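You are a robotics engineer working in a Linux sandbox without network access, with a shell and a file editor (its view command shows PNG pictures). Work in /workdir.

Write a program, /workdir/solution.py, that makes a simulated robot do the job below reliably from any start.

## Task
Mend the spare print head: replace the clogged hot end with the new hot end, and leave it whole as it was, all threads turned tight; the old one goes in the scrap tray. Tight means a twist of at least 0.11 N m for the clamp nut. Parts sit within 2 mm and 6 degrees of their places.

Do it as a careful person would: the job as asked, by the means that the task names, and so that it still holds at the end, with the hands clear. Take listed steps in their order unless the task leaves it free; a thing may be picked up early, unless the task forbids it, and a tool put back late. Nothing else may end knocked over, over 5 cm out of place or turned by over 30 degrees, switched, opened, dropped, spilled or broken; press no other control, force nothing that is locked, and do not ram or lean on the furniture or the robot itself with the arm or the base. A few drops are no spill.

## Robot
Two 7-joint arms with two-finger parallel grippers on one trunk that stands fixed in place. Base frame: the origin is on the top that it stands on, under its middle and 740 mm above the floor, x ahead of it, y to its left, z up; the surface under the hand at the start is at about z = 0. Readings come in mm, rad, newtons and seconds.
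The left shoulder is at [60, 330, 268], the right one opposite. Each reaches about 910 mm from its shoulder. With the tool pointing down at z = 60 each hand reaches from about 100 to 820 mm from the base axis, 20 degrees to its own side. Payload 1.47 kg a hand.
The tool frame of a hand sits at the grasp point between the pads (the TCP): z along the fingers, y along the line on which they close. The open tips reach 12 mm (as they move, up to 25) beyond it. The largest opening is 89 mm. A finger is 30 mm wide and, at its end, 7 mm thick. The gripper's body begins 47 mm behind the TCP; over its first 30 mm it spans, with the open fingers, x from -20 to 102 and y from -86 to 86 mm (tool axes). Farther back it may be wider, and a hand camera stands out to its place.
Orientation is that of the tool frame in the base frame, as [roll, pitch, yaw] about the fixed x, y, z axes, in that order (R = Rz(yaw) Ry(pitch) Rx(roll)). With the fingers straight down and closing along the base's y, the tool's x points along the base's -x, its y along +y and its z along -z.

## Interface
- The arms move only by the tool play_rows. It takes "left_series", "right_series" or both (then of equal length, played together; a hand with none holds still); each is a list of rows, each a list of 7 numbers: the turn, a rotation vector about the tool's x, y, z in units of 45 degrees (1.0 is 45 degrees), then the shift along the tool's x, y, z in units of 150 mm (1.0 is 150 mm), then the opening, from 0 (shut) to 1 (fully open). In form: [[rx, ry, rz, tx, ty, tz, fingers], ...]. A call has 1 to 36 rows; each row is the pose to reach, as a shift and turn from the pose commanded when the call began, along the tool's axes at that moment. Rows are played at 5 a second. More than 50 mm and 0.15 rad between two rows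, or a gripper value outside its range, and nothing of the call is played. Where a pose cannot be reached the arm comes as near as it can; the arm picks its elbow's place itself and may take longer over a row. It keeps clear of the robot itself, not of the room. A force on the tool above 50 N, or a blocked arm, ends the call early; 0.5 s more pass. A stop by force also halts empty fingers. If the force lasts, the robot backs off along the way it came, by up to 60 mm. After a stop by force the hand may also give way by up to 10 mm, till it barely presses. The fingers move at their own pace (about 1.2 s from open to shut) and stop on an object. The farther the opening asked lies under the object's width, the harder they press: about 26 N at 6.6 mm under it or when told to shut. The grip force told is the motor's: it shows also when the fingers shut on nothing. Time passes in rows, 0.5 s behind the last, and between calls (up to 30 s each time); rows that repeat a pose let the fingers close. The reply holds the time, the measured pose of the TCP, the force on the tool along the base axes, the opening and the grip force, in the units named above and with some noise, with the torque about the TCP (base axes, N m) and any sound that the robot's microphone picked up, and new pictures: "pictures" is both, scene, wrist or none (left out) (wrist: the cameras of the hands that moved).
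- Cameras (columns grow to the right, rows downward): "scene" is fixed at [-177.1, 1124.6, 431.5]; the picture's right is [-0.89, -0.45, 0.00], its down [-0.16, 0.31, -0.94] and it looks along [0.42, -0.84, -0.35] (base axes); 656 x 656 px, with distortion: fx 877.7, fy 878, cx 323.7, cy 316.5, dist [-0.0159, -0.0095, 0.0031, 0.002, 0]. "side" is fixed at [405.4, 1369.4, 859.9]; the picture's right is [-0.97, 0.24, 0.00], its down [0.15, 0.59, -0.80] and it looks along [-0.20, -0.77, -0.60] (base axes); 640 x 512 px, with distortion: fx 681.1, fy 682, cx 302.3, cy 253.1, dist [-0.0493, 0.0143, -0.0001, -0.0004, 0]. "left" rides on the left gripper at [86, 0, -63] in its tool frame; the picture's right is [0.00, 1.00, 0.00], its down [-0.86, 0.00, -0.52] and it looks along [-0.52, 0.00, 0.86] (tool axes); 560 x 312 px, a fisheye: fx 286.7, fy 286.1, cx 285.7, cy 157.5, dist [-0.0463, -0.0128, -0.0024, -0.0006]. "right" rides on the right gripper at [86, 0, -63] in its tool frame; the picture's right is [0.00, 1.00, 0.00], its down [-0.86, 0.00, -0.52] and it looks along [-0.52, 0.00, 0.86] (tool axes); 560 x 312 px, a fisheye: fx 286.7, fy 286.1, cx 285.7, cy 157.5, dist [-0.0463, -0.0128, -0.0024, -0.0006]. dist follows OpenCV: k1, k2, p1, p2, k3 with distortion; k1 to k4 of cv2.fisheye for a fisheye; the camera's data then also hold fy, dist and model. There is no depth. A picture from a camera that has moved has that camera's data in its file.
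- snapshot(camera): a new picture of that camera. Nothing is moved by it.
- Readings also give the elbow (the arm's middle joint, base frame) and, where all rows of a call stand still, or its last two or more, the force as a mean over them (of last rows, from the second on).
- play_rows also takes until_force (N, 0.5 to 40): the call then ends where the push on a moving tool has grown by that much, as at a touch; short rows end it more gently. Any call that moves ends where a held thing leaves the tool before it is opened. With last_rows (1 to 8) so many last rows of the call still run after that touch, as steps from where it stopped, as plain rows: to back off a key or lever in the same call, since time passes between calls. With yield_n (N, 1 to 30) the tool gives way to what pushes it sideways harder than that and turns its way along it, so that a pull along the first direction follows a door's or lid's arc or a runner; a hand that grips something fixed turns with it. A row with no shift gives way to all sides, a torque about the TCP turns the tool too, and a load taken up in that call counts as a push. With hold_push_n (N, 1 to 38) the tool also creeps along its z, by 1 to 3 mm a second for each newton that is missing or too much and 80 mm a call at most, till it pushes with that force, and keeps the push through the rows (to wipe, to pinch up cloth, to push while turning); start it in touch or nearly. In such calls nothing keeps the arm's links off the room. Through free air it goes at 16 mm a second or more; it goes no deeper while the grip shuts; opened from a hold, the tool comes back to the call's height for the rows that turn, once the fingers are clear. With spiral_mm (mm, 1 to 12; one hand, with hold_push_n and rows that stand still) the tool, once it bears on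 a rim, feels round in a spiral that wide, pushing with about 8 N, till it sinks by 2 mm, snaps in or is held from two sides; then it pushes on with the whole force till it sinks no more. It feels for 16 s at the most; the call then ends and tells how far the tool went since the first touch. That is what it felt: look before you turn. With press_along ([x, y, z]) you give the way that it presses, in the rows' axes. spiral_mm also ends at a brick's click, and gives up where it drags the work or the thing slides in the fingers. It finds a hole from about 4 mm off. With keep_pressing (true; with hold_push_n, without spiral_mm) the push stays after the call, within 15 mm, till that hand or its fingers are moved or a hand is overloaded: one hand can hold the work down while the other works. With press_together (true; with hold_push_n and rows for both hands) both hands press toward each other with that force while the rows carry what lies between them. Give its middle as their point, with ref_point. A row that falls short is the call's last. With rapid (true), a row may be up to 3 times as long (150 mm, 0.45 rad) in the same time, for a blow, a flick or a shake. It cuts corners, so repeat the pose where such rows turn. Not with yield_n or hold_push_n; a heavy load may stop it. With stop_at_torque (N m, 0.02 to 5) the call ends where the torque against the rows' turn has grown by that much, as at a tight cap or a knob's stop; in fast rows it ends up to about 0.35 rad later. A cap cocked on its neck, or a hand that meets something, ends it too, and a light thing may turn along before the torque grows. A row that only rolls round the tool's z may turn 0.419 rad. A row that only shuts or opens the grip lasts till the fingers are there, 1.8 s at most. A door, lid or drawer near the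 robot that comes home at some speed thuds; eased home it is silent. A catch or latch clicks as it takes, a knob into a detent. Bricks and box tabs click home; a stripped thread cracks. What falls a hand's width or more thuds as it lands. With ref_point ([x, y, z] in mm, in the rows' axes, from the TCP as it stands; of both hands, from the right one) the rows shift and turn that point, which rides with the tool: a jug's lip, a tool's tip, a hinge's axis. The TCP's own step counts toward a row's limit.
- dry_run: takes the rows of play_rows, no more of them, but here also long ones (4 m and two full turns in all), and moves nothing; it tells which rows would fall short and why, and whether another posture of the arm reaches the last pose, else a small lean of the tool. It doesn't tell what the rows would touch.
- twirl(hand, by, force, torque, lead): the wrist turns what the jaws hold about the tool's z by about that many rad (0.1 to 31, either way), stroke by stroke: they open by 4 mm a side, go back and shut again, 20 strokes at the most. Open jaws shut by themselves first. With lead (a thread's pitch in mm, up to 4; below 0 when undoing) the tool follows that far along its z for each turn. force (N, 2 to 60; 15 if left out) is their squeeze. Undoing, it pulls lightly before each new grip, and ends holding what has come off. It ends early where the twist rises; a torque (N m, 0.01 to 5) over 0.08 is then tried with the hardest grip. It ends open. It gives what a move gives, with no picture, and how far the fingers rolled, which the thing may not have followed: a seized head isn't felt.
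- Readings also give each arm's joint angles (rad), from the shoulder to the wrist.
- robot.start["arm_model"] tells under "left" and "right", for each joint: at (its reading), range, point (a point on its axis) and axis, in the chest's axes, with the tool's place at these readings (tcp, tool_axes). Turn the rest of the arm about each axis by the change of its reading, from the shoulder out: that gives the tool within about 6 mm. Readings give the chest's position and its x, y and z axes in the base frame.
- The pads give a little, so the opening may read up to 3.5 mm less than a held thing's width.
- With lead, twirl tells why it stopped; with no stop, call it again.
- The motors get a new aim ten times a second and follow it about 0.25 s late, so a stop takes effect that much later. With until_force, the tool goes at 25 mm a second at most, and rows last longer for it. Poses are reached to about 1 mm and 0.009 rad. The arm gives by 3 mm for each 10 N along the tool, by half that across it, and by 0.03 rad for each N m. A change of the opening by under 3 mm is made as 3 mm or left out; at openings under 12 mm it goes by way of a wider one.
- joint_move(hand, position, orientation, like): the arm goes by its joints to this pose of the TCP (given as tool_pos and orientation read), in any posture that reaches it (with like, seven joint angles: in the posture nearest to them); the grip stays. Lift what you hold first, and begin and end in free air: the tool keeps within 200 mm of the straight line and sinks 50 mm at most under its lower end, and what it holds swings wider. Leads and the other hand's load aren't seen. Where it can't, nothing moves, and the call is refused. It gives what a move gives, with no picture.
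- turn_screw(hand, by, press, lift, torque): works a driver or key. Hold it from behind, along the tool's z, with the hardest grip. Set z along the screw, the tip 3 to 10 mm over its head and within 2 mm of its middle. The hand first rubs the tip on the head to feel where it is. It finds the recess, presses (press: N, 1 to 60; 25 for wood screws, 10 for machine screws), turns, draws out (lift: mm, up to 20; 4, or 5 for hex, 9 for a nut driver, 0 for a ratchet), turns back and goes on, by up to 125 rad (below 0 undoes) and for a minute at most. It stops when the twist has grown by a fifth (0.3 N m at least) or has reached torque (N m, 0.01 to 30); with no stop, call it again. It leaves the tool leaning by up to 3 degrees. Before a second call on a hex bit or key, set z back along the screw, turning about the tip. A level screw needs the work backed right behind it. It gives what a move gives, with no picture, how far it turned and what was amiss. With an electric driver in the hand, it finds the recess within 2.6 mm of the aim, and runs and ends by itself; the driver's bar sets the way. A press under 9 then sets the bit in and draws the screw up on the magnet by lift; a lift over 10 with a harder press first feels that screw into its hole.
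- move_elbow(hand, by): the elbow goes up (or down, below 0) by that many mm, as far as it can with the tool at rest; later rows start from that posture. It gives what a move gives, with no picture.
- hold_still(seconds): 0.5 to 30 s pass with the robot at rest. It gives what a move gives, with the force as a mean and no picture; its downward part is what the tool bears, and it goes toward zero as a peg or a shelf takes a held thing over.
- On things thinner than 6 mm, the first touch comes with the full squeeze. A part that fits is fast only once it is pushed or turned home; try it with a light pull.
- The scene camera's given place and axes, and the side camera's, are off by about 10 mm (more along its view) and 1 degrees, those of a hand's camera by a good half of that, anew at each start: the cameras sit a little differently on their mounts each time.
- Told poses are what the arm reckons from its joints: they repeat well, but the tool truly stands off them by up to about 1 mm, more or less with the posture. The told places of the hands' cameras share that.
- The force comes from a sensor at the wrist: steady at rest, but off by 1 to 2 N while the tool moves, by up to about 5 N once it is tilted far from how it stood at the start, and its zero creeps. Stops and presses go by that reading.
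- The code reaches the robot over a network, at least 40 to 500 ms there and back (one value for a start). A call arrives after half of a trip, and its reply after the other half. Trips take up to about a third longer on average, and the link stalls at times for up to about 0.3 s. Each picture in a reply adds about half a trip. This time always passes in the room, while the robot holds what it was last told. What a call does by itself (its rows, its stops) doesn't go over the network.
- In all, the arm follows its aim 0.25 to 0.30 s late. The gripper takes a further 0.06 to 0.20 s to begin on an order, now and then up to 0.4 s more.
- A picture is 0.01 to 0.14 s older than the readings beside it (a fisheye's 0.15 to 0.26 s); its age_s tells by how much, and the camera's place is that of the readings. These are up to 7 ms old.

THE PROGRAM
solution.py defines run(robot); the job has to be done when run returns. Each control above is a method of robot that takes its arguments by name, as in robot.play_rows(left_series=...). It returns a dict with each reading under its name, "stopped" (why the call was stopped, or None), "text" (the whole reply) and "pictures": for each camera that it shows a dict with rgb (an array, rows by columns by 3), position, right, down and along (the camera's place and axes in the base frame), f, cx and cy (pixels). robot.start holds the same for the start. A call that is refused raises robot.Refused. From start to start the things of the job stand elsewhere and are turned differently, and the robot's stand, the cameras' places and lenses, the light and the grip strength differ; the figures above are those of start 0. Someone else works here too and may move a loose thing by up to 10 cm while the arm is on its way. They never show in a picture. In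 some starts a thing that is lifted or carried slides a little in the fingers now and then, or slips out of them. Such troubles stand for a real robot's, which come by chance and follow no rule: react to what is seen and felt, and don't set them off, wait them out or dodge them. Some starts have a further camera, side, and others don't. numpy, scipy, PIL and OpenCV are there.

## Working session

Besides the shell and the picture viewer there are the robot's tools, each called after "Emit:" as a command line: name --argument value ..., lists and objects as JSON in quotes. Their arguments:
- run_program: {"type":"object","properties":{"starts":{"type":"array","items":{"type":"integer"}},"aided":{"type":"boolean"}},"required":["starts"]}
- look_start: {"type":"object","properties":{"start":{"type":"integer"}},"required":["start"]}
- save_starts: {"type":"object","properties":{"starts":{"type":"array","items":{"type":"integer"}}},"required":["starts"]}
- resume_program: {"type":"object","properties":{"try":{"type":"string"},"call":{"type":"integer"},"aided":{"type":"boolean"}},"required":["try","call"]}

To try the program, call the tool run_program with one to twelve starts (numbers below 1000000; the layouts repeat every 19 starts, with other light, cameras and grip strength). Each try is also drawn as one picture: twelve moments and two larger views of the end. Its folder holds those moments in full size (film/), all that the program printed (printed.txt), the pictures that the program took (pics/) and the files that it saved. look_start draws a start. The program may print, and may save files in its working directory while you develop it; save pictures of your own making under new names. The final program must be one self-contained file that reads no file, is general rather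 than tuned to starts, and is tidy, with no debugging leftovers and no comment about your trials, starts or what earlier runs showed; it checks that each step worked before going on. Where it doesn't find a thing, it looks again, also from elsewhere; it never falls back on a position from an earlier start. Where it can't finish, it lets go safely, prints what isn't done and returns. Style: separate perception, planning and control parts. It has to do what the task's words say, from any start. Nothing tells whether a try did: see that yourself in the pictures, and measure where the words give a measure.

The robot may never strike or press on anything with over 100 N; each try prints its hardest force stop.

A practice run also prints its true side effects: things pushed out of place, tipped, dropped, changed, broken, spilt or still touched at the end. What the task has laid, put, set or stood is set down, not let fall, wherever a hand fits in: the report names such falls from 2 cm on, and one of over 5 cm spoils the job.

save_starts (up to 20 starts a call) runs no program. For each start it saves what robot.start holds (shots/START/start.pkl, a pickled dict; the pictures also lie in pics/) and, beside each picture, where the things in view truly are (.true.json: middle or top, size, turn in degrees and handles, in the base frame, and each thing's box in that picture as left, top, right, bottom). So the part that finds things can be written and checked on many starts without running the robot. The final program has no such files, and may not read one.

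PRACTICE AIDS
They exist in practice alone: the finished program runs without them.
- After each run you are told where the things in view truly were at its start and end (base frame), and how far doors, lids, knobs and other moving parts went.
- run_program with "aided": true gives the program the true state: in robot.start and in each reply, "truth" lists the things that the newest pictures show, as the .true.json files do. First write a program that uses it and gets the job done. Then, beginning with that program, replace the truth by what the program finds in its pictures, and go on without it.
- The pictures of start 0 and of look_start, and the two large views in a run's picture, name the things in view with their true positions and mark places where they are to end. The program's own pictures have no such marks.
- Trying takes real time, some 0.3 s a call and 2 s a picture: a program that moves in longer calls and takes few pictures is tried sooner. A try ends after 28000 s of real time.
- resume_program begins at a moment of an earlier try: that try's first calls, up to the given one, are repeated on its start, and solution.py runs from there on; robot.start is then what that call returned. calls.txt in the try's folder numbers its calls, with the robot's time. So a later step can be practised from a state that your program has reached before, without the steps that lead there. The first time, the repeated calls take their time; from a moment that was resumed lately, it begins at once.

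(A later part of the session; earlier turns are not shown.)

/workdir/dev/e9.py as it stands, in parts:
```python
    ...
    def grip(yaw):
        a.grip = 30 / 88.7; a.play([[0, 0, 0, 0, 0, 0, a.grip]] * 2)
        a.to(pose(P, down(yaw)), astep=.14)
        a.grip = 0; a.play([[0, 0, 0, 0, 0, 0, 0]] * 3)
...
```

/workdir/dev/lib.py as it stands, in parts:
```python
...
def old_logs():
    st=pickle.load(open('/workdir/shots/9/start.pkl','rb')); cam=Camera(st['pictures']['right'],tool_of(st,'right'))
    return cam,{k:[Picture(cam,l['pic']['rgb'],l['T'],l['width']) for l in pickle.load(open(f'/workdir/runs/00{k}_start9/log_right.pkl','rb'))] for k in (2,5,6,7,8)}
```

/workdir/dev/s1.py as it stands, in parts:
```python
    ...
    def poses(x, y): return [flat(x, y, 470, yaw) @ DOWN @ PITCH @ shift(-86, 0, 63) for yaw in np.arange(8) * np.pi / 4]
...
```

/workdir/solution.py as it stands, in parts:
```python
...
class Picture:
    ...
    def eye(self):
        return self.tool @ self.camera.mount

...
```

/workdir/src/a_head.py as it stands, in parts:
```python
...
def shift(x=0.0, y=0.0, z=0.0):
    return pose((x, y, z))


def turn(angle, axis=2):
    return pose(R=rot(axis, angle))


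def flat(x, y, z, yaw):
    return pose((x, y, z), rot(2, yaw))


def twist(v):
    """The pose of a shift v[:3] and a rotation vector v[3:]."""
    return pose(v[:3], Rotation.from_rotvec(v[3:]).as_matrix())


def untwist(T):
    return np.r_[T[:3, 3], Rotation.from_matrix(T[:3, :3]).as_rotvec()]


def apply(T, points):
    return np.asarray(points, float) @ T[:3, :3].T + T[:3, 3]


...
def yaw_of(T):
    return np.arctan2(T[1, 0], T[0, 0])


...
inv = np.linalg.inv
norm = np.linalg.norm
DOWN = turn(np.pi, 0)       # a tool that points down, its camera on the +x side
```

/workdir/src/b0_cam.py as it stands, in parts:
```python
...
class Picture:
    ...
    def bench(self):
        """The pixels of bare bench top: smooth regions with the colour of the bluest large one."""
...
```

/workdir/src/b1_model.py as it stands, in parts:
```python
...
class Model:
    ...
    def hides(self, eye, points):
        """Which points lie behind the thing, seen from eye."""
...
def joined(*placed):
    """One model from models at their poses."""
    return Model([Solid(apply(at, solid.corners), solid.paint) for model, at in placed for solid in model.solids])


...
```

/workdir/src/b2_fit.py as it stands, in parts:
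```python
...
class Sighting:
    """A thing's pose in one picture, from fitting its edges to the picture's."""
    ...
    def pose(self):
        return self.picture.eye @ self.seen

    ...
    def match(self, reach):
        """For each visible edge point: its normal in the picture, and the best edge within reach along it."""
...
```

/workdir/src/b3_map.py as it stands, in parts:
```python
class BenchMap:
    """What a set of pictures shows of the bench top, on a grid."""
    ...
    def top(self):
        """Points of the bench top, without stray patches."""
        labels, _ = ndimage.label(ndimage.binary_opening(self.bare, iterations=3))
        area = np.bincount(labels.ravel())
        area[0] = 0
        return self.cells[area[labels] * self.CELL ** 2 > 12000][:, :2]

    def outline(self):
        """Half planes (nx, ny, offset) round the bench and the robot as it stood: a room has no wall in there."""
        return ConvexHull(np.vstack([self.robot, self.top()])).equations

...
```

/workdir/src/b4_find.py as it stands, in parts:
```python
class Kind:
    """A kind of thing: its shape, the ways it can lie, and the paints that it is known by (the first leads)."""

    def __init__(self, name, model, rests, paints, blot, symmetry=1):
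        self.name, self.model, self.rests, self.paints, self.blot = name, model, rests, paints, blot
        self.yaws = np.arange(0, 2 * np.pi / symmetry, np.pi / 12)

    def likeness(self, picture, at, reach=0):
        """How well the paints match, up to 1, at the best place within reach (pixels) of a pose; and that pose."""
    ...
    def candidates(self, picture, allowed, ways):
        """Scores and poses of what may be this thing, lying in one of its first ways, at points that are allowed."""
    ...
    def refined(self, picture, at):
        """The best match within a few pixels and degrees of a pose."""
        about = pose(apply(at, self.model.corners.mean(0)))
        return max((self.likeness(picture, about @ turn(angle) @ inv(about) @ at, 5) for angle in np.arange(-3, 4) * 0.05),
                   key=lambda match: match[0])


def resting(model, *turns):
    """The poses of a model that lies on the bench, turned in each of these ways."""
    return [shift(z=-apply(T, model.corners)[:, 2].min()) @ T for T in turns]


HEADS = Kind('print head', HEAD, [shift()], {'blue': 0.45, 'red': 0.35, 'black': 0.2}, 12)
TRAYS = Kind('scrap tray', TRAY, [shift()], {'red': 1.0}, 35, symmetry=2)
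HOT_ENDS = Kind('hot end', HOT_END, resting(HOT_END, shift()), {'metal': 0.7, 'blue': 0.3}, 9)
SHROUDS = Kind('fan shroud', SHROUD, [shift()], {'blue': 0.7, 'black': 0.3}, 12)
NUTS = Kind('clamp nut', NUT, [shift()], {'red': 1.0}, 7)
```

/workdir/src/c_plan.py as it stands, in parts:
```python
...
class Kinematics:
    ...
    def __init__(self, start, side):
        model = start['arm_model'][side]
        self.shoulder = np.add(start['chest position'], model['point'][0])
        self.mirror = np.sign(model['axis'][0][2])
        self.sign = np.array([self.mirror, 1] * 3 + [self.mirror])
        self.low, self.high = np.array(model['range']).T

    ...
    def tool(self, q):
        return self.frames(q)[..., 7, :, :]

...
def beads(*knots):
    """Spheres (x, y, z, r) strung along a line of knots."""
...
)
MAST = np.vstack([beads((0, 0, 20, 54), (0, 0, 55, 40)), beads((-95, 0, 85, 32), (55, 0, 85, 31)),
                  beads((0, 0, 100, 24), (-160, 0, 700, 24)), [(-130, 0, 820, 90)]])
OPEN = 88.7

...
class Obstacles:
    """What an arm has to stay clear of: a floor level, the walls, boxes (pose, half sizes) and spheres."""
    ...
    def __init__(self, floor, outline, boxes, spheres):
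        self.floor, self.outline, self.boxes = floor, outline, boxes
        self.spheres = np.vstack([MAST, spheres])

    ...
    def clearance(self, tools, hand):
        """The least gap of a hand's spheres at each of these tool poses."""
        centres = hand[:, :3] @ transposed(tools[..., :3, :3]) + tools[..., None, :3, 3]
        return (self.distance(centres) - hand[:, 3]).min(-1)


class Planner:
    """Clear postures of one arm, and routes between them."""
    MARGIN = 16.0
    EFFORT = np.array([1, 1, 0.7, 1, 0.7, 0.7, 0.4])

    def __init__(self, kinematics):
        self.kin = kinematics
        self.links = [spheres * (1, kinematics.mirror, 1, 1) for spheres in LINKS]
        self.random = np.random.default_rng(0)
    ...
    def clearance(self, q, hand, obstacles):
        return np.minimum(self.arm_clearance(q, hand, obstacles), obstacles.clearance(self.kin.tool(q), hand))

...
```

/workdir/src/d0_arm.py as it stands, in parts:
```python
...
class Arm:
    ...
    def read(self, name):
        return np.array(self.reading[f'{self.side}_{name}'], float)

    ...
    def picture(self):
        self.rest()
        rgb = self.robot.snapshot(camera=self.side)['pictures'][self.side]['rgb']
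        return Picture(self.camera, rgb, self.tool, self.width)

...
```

View /workdir/v/a.png

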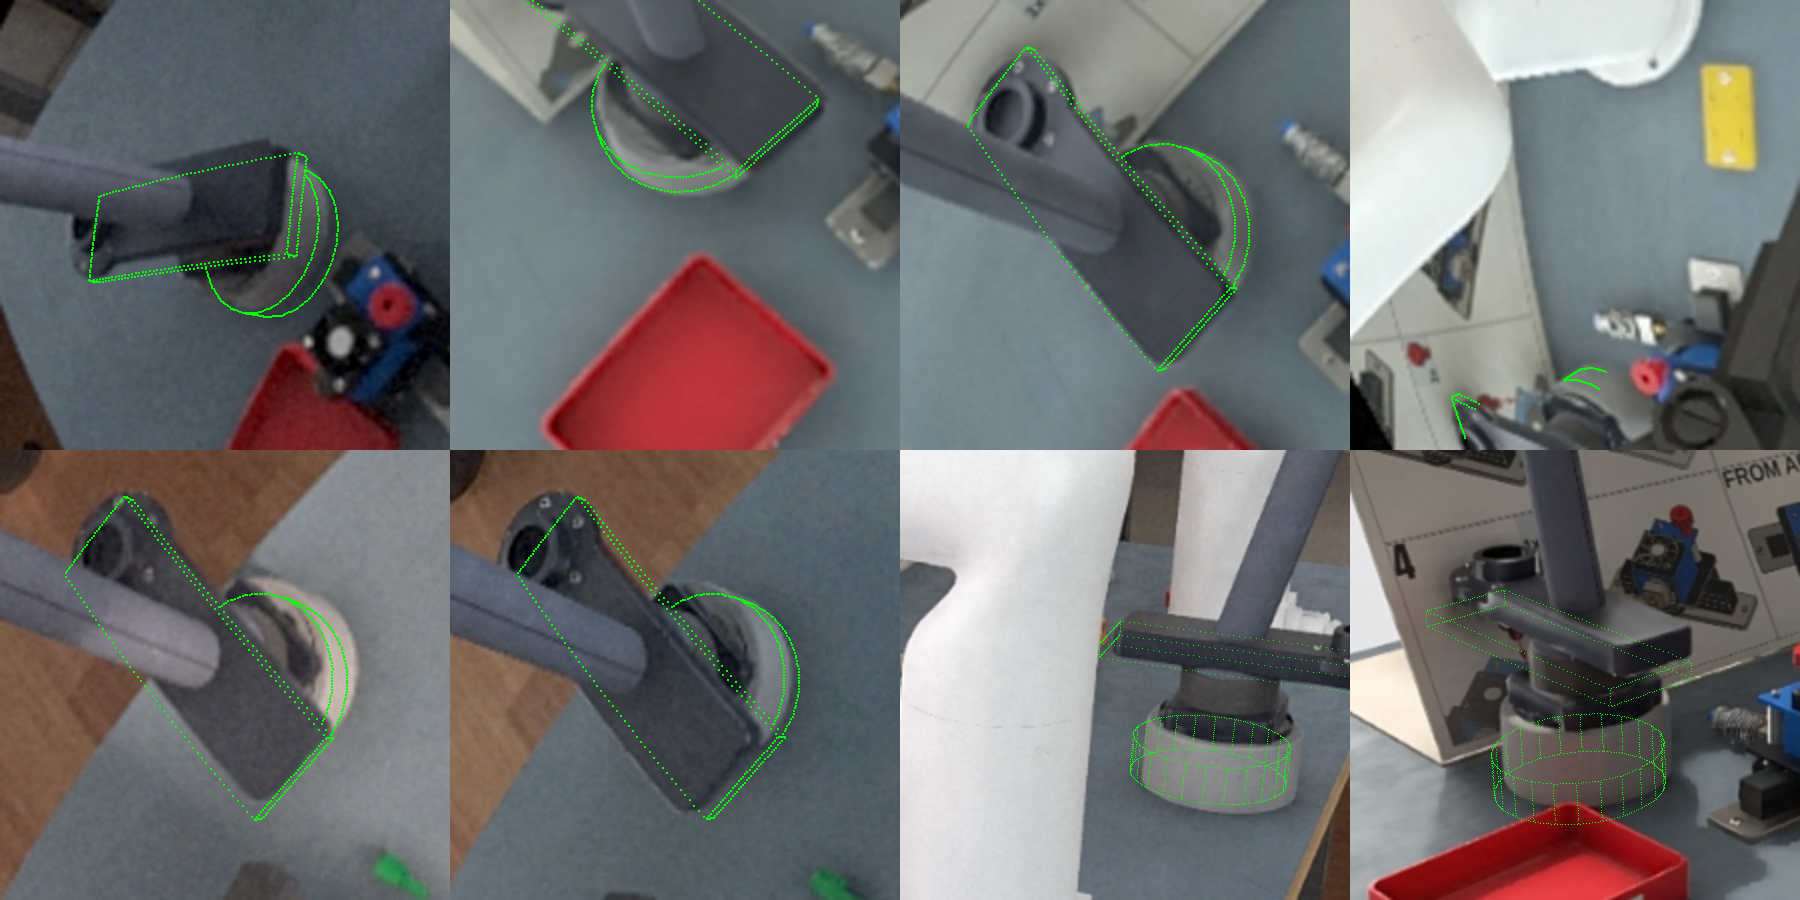

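```bash
cd /workdir; python3 - <<'E'
s=open('src/c_plan.py').read()
old=s[s.index("MAST = np.vstack"):s.index("OPEN = 88.7")]
s=s.replace(old,'''MAST = np.vstack([beads((0, 0, 15, 55), (0, 0, 55, 40)), beads((0, 0, 100, 24), (-160, 0, 700, 24)), [(-130, 0, 820, 90)]])
BRACKET = (shift(-26, 0, 86), np.array([98, 32, 12]))
''')
s=s.replace("self.floor, self.outline, self.boxes = floor, outline, boxes","self.floor, self.outline, self.boxes = floor, outline, [BRACKET, *boxes]")
s=s.replace('''class Planner:''','''def waypoints(poses):
    """These poses, with more put between them until the steps are short."""
    dense = [poses[0]]
    for a, b in zip(poses, poses[1:]):
        way = untwist(inv(a) @ b)
        count = int(max(norm(way[:3]) / 55, norm(way[3:]) / 0.27)) + 1
        dense += [a @ twist(way * k / count) for k in range(1, count + 1)]
    return np.array(dense)


class Planner:''')
open('src/c_plan.py','w').write(s)
s=open('src/b4_find.py').read()
s=s[:s.index("def resting")]+'''def resting(model, *turns):
    """The poses of a model that lies on the bench, turned in each of these ways."""
    return [shift(z=-apply(T, model.corners)[:, 2].min()) @ T for T in turns]


HEADS = Kind(HEAD, [shift()], {'blue': 0.45, 'red': 0.35, 'black': 0.2}, 12)
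TRAYS = Kind(TRAY, [shift()], {'red': 1.0}, 35, symmetry=2)
HOT_ENDS = Kind(HOT_END, resting(HOT_END, shift()), {'metal': 0.7, 'blue': 0.3}, 9)
SHROUDS = Kind(SHROUD, [shift()], {'blue': 0.7, 'black': 0.3}, 12)
NUTS = Kind(NUT, [shift()], {'red': 1.0}, 7)


'''
s=s.replace("def __init__(self, name, model, rests, paints, blot, symmetry=1):\n        self.name, self.model, self.rests, self.paints, self.blot = name, model, rests, paints, blot","def __init__(self, model, rests, paints, blot, symmetry=1):\n        self.model, self.rests, self.paints, self.blot = model, rests, paints, blot")
open('src/b4_find.py','w').write(s)
E
cat > dev/t15.py <<'E'
exec(open('lib.py').read())
cam,L=old_logs(); cam.mount=pickle.load(open('dims.pkl','rb'))[2]; cam.calibrated=True
H=flat(229.86,169.86,0,0); ok=lambda s,p:np.ones(len(s),bool)
def show(n,K,p,T,sp,**k):
    t0=time.time(); C=sorted(K.candidates(p,lambda s,p:norm(s[:,:2]-T[:2,3],axis=1)<100,1),key=lambda c:-c[0]); t1=time.time()-t0
    if not C: print(n,'none'); return
    s=Sighting(K.model,p,C[0][1],sp,**k); print(n,round(t1,1),[round(c[0],2) for c in C],'sup',round(s.support,2),s.pose[:3,3],np.degrees(Rotation.from_matrix(s.pose[:3,:3]).as_euler('xyz')))
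B=(4,4,.3,.005,.005,.1)
show('nut',NUTS,L[6][2],shift(300,60),B); show('shroud',SHROUDS,L[6][12],shift(330,150),B); show('old',HOT_ENDS,L[7][16],shift(340,-20),(4,4,.3,.3,.005,.1))
for i in (9,10): show('new',HOT_ENDS,L[2][i],shift(117,197),(4,4,.3,.3,.005,.1))
for i in (1,2,4,8): show('head',HEADS,L[2][i],H,B)
def held(n,M,p,G,sp):
    s=Sighting(M,p,p.tool@inv(G),sp,reaches=(8,6,4,3,2,1.5)); d=untwist(G@inv(p.tool)@s.pose); print(n,'sup',round(s.support,2),d[:3],np.degrees(d[3:]),'sd',np.sqrt(np.diag(inv(s.information+np.diag(np.array(sp)**-2.))))*[1,1,1,57,57,57]); return s
for i in (2,3,6,10,14):
    s=held('hot',HOT_END,L[7][i],shift(z=18.5)@DOWN,(3,.5,3,.3,.1,.02))
    if i in(2,14):
        c=Sighting(CARRIAGE,L[7][i],H,(2,2,.7,.003,.003,.02),screens=[(HOT_END,s.pose)]); print('   carriage',round(c.support,2),untwist(inv(H)@c.pose)*[1,1,1,57,57,57])
for i in (6,7,8,9,10):
    s=held('shroud',SHROUD,L[6][i],shift(-14,0,37)@DOWN,(3,.5,3,.02,.1,.02))
    c=Sighting(joined((CARRIAGE,shift()),(HOT_END,HOT_END_SEAT)),L[6][i],H,(2,2,.7,.003,.003,.02),screens=[(SHROUD,s.pose)]); print('   carriage',round(c.support,2),untwist(inv(H)@c.pose)*[1,1,1,57,57,57])
for p in (L[6][0],L[8][11],L[8][12],L[8][16]): held('nut',NUT,p,shift(z=38)@DOWN,(3,.5,3,.02,.1,.001))
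for i in (13,14,16): 
    s=Sighting(HOT_END,L[6][i],H@HOT_END_SEAT,(2,2,1,.3,.03,.05),screens=[(CARRIAGE,H)]); print('seated',round(s.support,2),untwist(inv(H@HOT_END_SEAT)@s.pose)*[1,1,1,57,57,57])
E
cd dev; python3 t15.py
```

```text
nut 0.1 [0.84] sup 0.98 [299.72  59.59  -0.01] [ 0.01  0.   -6.94]
shroud 0.2 [0.72] sup 0.78 [330.16 163.33  -0.1 ] [ 0.04 -0.03 89.58]
old 0.1 [0.67] sup 0.43 [335.73 -17.3   10.88] [-3.28 -0.05 -0.44]
new 0.1 [0.65] sup 0.61 [117.45 197.25  10.88] [ -0.71   0.05 175.32]Traceback (most recent call last):
  File "/workdir/dev/t15.py", line 10, in <module>
    for i in (9,10): show('new',HOT_ENDS,L[2][i],shift(117,197),(4,4,.3,.3,.005,.1))
                     ~~~~^^^^^^^^^^^^^^^^^^^^^^^^^^^^^^^^^^^^^^^^^^^^^^^^^^^^^^^^^^^
  File "/workdir/dev/t15.py", line 5, in show
    t0=time.time(); C=sorted(K.candidates(p,lambda s,p:norm(s[:,:2]-T[:2,3],axis=1)<100,1),key=lambda c:-c[0]); t1=time.time()-t0
                             ~~~~~~~~~~~~^^^^^^^^^^^^^^^^^^^^^^^^^^^^^^^^^^^^^^^^^^^^^^^^^
  File "/workdir/src/b4_find.py", line 33, in candidates
    paint = picture.sample(np.maximum(picture.paints[next(iter(self.paints))], 0), grid)
                                      ^^^^^^^^^^^^^^
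    val = self.func(instance)
  File "/workdir/src/b0_cam.py", line 91, in paints
    weight = self.bench.astype(np.float32)[..., None]
             ^^^^^^^^^^
    val = self.func(instance)
  File "/workdir/src/b0_cam.py", line 73, in bench
    smooth = self.open_view & (slope < max(0.028, 3.2 * np.percentile(slope[self.open_view], 25)))
                                                                      ~~~~~^^^^^^^^^^^^^^^^
IndexError: boolean index did not match indexed array along axis 0; size of axis is 656 but size of corresponding boolean axis is 312
```

```bash
cd /workdir/dev; sed -i 's/for i in (9,10): show/for i in (9,): show/' t15.py; python3 t15.py | tail -n +5
```

```text
head 0.4 [0.4] sup 0.24 [274.75 172.12  -0.  ] [   0.08   -0.05 -110.96]
head 0.8 [0.72, 0.45] sup 0.71 [229.82 169.98   0.06] [ 0.1   0.02 -0.04]
head 0.5 [0.69, 0.68] sup 0.75 [229.99 169.79   0.14] [ 0.04  0.04 -0.17]
head 0.2 [0.76] sup 0.77 [230.02 170.05   0.08] [ 0.08 -0.05  0.15]
hot sup 0.75 [-1.31  0.13 -0.46] [-0.17  1.1   0.19] sd [0.34 0.16 0.31 1.25 0.36 0.22]
   carriage 0.7 [-0.   -0.06  0.21  0.03  0.01  0.09]
hot sup 0.63 [-0.93  0.14 -0.16] [-0.3   0.91  0.13] sd [0.35 0.16 0.31 1.34 0.36 0.24]
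hot sup 0.71 [-1.26  0.11 -0.41] [-0.13  1.09  0.07] sd [0.35 0.16 0.31 1.28 0.36 0.24]
hot sup 0.69 [-0.84  0.08 -0.01] [-0.37  0.32  0.06] sd [0.35 0.16 0.31 1.28 0.37 0.23]
hot sup 0.65 [-1.19  0.14 -0.25] [-0.25  0.41  0.21] sd [0.37 0.16 0.32 1.2  0.38 0.23]
   carriage 0.75 [ 0.34  0.04  0.   -0.04 -0.07 -0.24]
shroud sup 0.66 [-0.04  0.02 -0.07] [ 0.   -0.68 -0.22] sd [0.25 0.22 0.18 0.38 0.31 0.21]
   carriage 0.62 [ 0.01 -0.02  0.23 -0.01 -0.   -0.04]
shroud sup 0.72 [-0.07 -0.13 -0.08] [-0.27 -0.65 -0.03] sd [0.26 0.21 0.18 0.35 0.32 0.2 ]
   carriage 0.78 [ 0.03  0.11 -0.13  0.   -0.01 -0.1 ]
shroud sup 0.68 [-0.16  0.03 -0.13] [-0.04 -0.56 -0.23] sd [0.25 0.21 0.18 0.36 0.32 0.2 ]
   carriage 0.78 [ 0.19  0.25  0.04 -0.01  0.06 -0.25]
shroud sup 0.71 [-0.16  0.   -0.12] [-0.05 -0.55 -0.2 ] sd [0.25 0.21 0.18 0.37 0.31 0.2 ]
   carriage 0.81 [ 0.27 -0.03  0.08 -0.    0.02 -0.11]
shroud sup 0.64 [-0.12 -0.   -0.13] [-0.03 -0.64 -0.19] sd [0.25 0.21 0.18 0.36 0.31 0.2 ]
   carriage 0.75 [ 0.24  0.22 -0.24  0.01  0.01 -0.12]
nut sup 0.67 [-0.66  0.17 -0.73] [-0.02  0.36  0.  ] sd [0.51 0.22 0.47 0.56 0.64 0.06]
nut sup 0.69 [0.27 0.1  0.04] [-0.4   1.02  0.  ] sd [0.48 0.21 0.48 0.56 0.71 0.06]
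nut sup 0.62 [-0.    0.02  0.17] [-0.49  1.78 -0.  ] sd [0.54 0.22 0.51 0.58 0.76 0.06]
nut sup 0.69 [ 1.06  0.12 -2.24] [-0.3   1.15 -0.  ] sd [0.53 0.21 0.51 0.54 0.81 0.06]
seated 0.76 [-0.19 -0.1  -0.08  0.45  0.64 -0.17]
seated 0.73 [-0.04 -0.04 -0.23  0.28  0.84 -0.29]
seated 0.7 [ 0.27 -0.36 -0.71  0.65 -0.34 -0.08]
```

```bash
cd /workdir; cat > src/b5_things.py <<'E'
class Thing:
    """A thing of the job, and where it is believed to be."""

    def __init__(self, name, kind):
        self.name, self.kind, self.model = name, kind, kind.model
        self.at = None
        self.roll = 0.005       # how far it may be turned about its x as it lies

    def box(self):
        low, high = self.model.corners.min(0), self.model.corners.max(0)
        return self.at @ pose((low + high) / 2), (high - low) / 2

    def spot(self, picture, allowed, screens=()):
        """Look for the thing in a close picture, at its place or near it. Tells whether it is there."""
        matches = [self.kind.refined(picture, self.kind.likeness(picture, self.at, 30)[1])]
        if matches[0][0] < 0.65:
            matches += self.kind.candidates(picture, lambda points, picture: allowed(points, picture) & (
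                norm(points[:, :2] - self.at[:2, 3], axis=1) < 140), 1)
        for score, at in sorted(matches, key=lambda match: -match[0]):
            if score > 0.5:
                depth = 0.5 if picture.camera.calibrated else 6
                sighting = Sighting(self.model, picture, at, (4, 4, depth, self.roll, 0.005, 0.1), screens=screens)
                if sighting.support > 0.33:
                    self.at = flat(*sighting.pose[:2, 3], at[2, 3], yaw_of(sighting.pose))
                    return True
        return False


class Part(Thing):
    """A part of the print head: its seat there, and how it is gripped."""

    def __init__(self, name, kind, seat, grip, width, opening, seated=True):
        super().__init__(name, kind)
        self.seat, self.grip, self.width, self.opening, self.seated = seat, grip @ DOWN, width, opening, seated
        self.held = None        # its pose in the tool frame while a hand holds it
        if kind is HOT_ENDS:
            self.roll = 0.3

    def spheres(self):
        """The held part as spheres in the tool frame."""
        return np.c_[apply(self.held, np.vstack([solid.corners[::3 if len(solid.corners) > 8 else 1]
                                                 for solid in self.model.solids])), ][:, :3] @ np.eye(3, 4) + (0, 0, 0, 2)

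    def measure_held(self, picture):
        """Where the part sits between the fingers, which it may have slid in. Tells whether the picture bears that out."""
        spread = (3, 0.5, 3, max(self.roll, 0.015), 0.1, 0.015)
        best = Sighting(self.model, picture, picture.tool @ self.held, spread, reaches=(8, 6, 4, 3, 2, 1.5))
        if best.support < 0.5:
            for x, z, pitch in itertools.product((0, -5, 5), (0, 5), (0, -0.25, 0.25)):
                guess = picture.tool @ shift(x, 0, z + 18) @ turn(pitch, 1) @ shift(z=-18) @ self.held
                best = max(best, Sighting(self.model, picture, guess, spread, reaches=(8, 5, 3, 2, 1.5)),
                           key=lambda sighting: sighting.support)
        self.held = inv(picture.tool) @ best.pose
        return best.support > 0.4

    def misfit(self, picture, head, screens):
        """How far the part lies off its seat, as a shift and a turn; None if it isn't seen there."""
        seat = head @ self.seat
        spread = (2, 2, 3, max(self.roll, 0.05), 0.05, 0.05)
        best = max((Sighting(self.model, picture, seat @ shift(z=z), spread, screens=screens) for z in (0, 3, 6)),
                   key=lambda sighting: sighting.support)
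        return untwist(inv(seat) @ best.pose) if best.support > 0.4 else None


E
python3 - <<'E'
s=open('/workdir/src/b5_things.py').read()
old=s[s.index("        return np.c_[apply(self.held"):s.index("    def measure_held")]
s=s.replace(old,'''        corners = self.model.corners[ConvexHull(self.model.corners).vertices]
        corners = corners[np.unique((corners / 8).round(), axis=0, return_index=True)[1]]
        return np.c_[apply(self.held, corners), np.full(len(corners), 3)]

''')
open('/workdir/src/b5_things.py','w').write(s)
E
cat > src/c1_scene.py <<'E'
def raised(T, by):
    return shift(z=by) @ T


def above(T):
    """The pose over T at which the hand and its load are clear of all that is low."""
    return raised(T, max(0.0, Scene.HOVER - T[2, 3]))


def compass(count):
    return np.arange(count) * 2 * np.pi / count


class Scene:
    """The bench and the things on it, and the choice of poses and places among them."""
    LOW = 85.0          # nothing on the bench but the leaflets is taller than this
    HOVER = 140.0
    STEEP = np.arctan2(0.517, 0.856)       # the lean of the tool that makes its camera look straight down

    def __init__(self, robot_spheres):
        self.bench = BenchMap(robot_spheres)
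        self.outline, self.leaflets = self.bench.outline(), None
        self.head, self.tray = Thing('print head', HEADS), Thing('scrap tray', TRAYS)
        self.nut = Part('clamp nut', NUTS, NUT_SEAT, shift(z=38.5), 21, 31)
        self.shroud = Part('fan shroud', SHROUDS, SHROUD_SEAT, shift(-14, 0, 37), 44, 58)
        self.old = Part('clogged hot end', HOT_ENDS, HOT_END_SEAT, shift(z=19.5), 22, 34)
        self.new = Part('new hot end', HOT_ENDS, HOT_END_SEAT, shift(z=19.5), 22, 34, seated=False)
        self.parts = [self.nut, self.shroud, self.old, self.new]

    def place_head(self, at):
        self.head.at = at
        for part in self.parts:
            if part.seated:
                part.at = at @ part.seat

    def head_model(self, but=None):
        """The head with the parts that are on it now."""
        return joined((CARRIAGE, shift()), *[(p.model, p.seat) for p in self.parts if p.seated and p is not but])

    def standing(self, but=None):
        """The loose things whose places on the bench are known."""
        loose = [part for part in self.parts if not part.seated and part.held is None]
        return [thing for thing in [self.tray, *loose] if thing is not but and thing.at is not None]

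    def filter_for(self, thing):
        """Tells which points of a picture could be this thing: on the bench, and not part of something else."""
        def allowed(points, picture):
            free = (points[:, :2] @ self.outline[:, :2].T + self.outline[:, 2]).max(-1) < 0
            free &= norm(points[:, :2], axis=1) > 50
            for leaflet in self.leaflets:
                free &= ~LEAFLET.hides(apply(inv(leaflet), picture.eye[:3, 3]), apply(inv(leaflet), points))
            boxes = [other.box() for other in self.standing(thing) if other is not self.tray or thing is self.nut]
            if thing is not self.head and self.head.at is not None:
                boxes += self.head_boxes()
            for frame, half in boxes:
                free &= (abs(apply(inv(frame), points)[:, :2]) > half[:2] + 4).any(1)
            return free
        return allowed

    def candidates(self, thing, pictures):
        """Where the thing may be, the likeliest place first."""
        matches = [match for picture in pictures for match in thing.kind.candidates(picture, self.filter_for(thing), 1)]
        matches, places = sorted(matches, key=lambda match: -match[0]), []
        while matches and matches[0][0] > 0.3:
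            near = [norm(at[:2, 3] - matches[0][1][:2, 3]) < 30 for _, at in matches]
            scores = [score for (score, _), close in zip(matches, near) if close]
            places.append((scores[0] + 0.1 * sum(scores[1:3]), matches[0][1]))
            matches = [match for match, close in zip(matches, near) if not close]
        return [at for _, at in sorted(places, key=lambda place: -place[0])]

    def head_boxes(self):
        """The carriage with the parts on it, and the rail under it."""
        height = 81 if self.nut.seated else 69 if self.shroud.seated else 63
        return [(self.head.at @ shift(-1, 0, height / 2), np.array([35, 33, height / 2])),
                (self.head.at @ shift(z=13), np.array([22, 75, 13]))]

    def obstacles(self, spheres, near=None):
        """For travel, everything low counts as a raised floor. For work near things, the others count one by one."""
        if self.leaflets is None:
            return Obstacles(275, self.outline, [], spheres)
        boxes = [(leaflet @ LEAN @ shift(33, 0, 153), np.array([37, 214, 157])) for leaflet in self.leaflets]
        boxes += [(leaflet @ shift(140, 0, 80), np.array([57, 214, 80])) for leaflet in self.leaflets]
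        if near is None:
            return Obstacles(self.LOW, self.outline, boxes, spheres)
        boxes += [thing.box() for thing in self.standing() if thing not in near]
        return Obstacles(-50, self.outline, boxes + ([] if self.head in near else self.head_boxes()), spheres)

    def entries(self, planner, poses, hand, spheres, near):
        """The postures, with their costs, from which an arm can work through these poses."""
        poses, free = waypoints(poses), self.obstacles(spheres)
        gap = self.obstacles(spheres, near).clearance(poses, hand).min()
        if gap < 2 or free.clearance(poses[0], hand) < 5:
            return np.zeros((0, 7)), np.zeros(0)
        q, cost = planner.entries(poses, hand, free)
        return q, cost + max(0, 20 - gap) / 5

    # Each of the following gives options: a cost, and the tool poses to work through.

    def views(self, point, distance, leans=(0, 0.25, 0.5)):
        """Poses from which the camera has a point in the middle of its picture."""
        return [(lean, [flat(*point, yaw) @ DOWN @ turn(lean, 1) @ turn(-self.STEEP, 1) @ shift(z=-distance)
                        @ turn(self.STEEP, 1) @ shift(-86, 0, 63)]) for lean in leans for yaw in compass(12)]

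    def grips(self, part):
        """Ways to take a part from above, with the camera on its +x side where that matters."""
        if part is self.nut:
            ways = [(0, turn(yaw)) for yaw in compass(12)]
        elif part.kind is HOT_ENDS and not part.seated:
            ways = [(10 * abs(lean), turn(lean, 0) @ shift(z=8 * abs(lean))) for lean in (0, 0.12, -0.12, 0.22, -0.22)]
        else:
            ways = [(0, shift())]
        return [(cost, [above(T), T]) for cost, way in ways for T in [part.at @ way @ part.grip]]

    def strokes(self):
        """Ways to turn the nut: over it, at the start of a loosening stroke, and at its end."""
        nut = self.head.at @ NUT_SEAT
        return [((2.6 - span) * 2, [above(start), start, start @ turn(-span)]) for span in (2.6, 2.0, 1.5, 1.0, 0.6)
                for start in [nut @ turn(yaw) @ self.nut.grip for yaw in compass(18)]]

    def parking(self, part, shunned):
        """Costs and poses of free places near the head for a part to stand."""
        room = ndimage.distance_transform_edt(self.bench.bare)[::5, ::5].ravel() * self.bench.CELL
        points = self.bench.cells[::5, ::5].reshape(-1, 3)
        for frame, half in [thing.box() for thing in self.standing(part)] + self.head_boxes():
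            room = np.minimum(room, norm(np.maximum(abs(apply(inv(frame), points)[:, :2]) - half[:2], 0), axis=1))
        for point in shunned:
            room = np.minimum(room, norm(points[:, :2] - point, axis=1))
        spare = room - (32 if part is self.nut else 50)
        cost = norm(points - self.head.at[:3, 3], axis=1) / 70 + np.maximum(0, 25 - spare) / 15 + np.where(spare < 0, np.inf, 0)
        if part is not self.new:
            cost += np.maximum(0, 130 - norm(points - self.new.at[:3, 3], axis=1)) / 25
        places = []
        while len(places) < 30 and np.isfinite(cost.min()):
            places.append((cost.min(), points[cost.argmin()]))
            cost[norm(points - places[-1][1], axis=1) < 35] = np.inf
        middle = shift(*-part.grip[:2, 3])
        return [(cost, flat(*point, yaw) @ middle @ part.kind.rests[0]) for cost, point in places for yaw in compass(8)]

    def in_tray(self):
        """Costs and poses of places for the old hot end on the tray's floor."""
        return [(abs(x) / 20 + abs(np.sin(yaw)), self.tray.at @ flat(x, 0, 4, yaw) @ HOT_ENDS.rests[0])
                for x in (0, -15, 15) for yaw in compass(12)]

    def lookouts(self, around):
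        """Points that cover the bench, the nearest to a place first."""
        points, chosen = self.bench.top(), [around]
        points = points[np.argsort(norm(points - around, axis=1))]
        while True:
            points = points[norm(points - chosen[-1], axis=1) > 170]
            if not len(points):
                return chosen
            chosen.append(points[0])

E
git mv 2>/dev/null; mv src/c_plan.py src/c0_plan.py; echo >> src/c0_plan.py; ls src
```

```text
a_head.py
b0_cam.py
b1_model.py
b2_fit.py
b3_map.py
b4_find.py
b5_things.py
c0_plan.py
c1_scene.py
d0_arm.py
```

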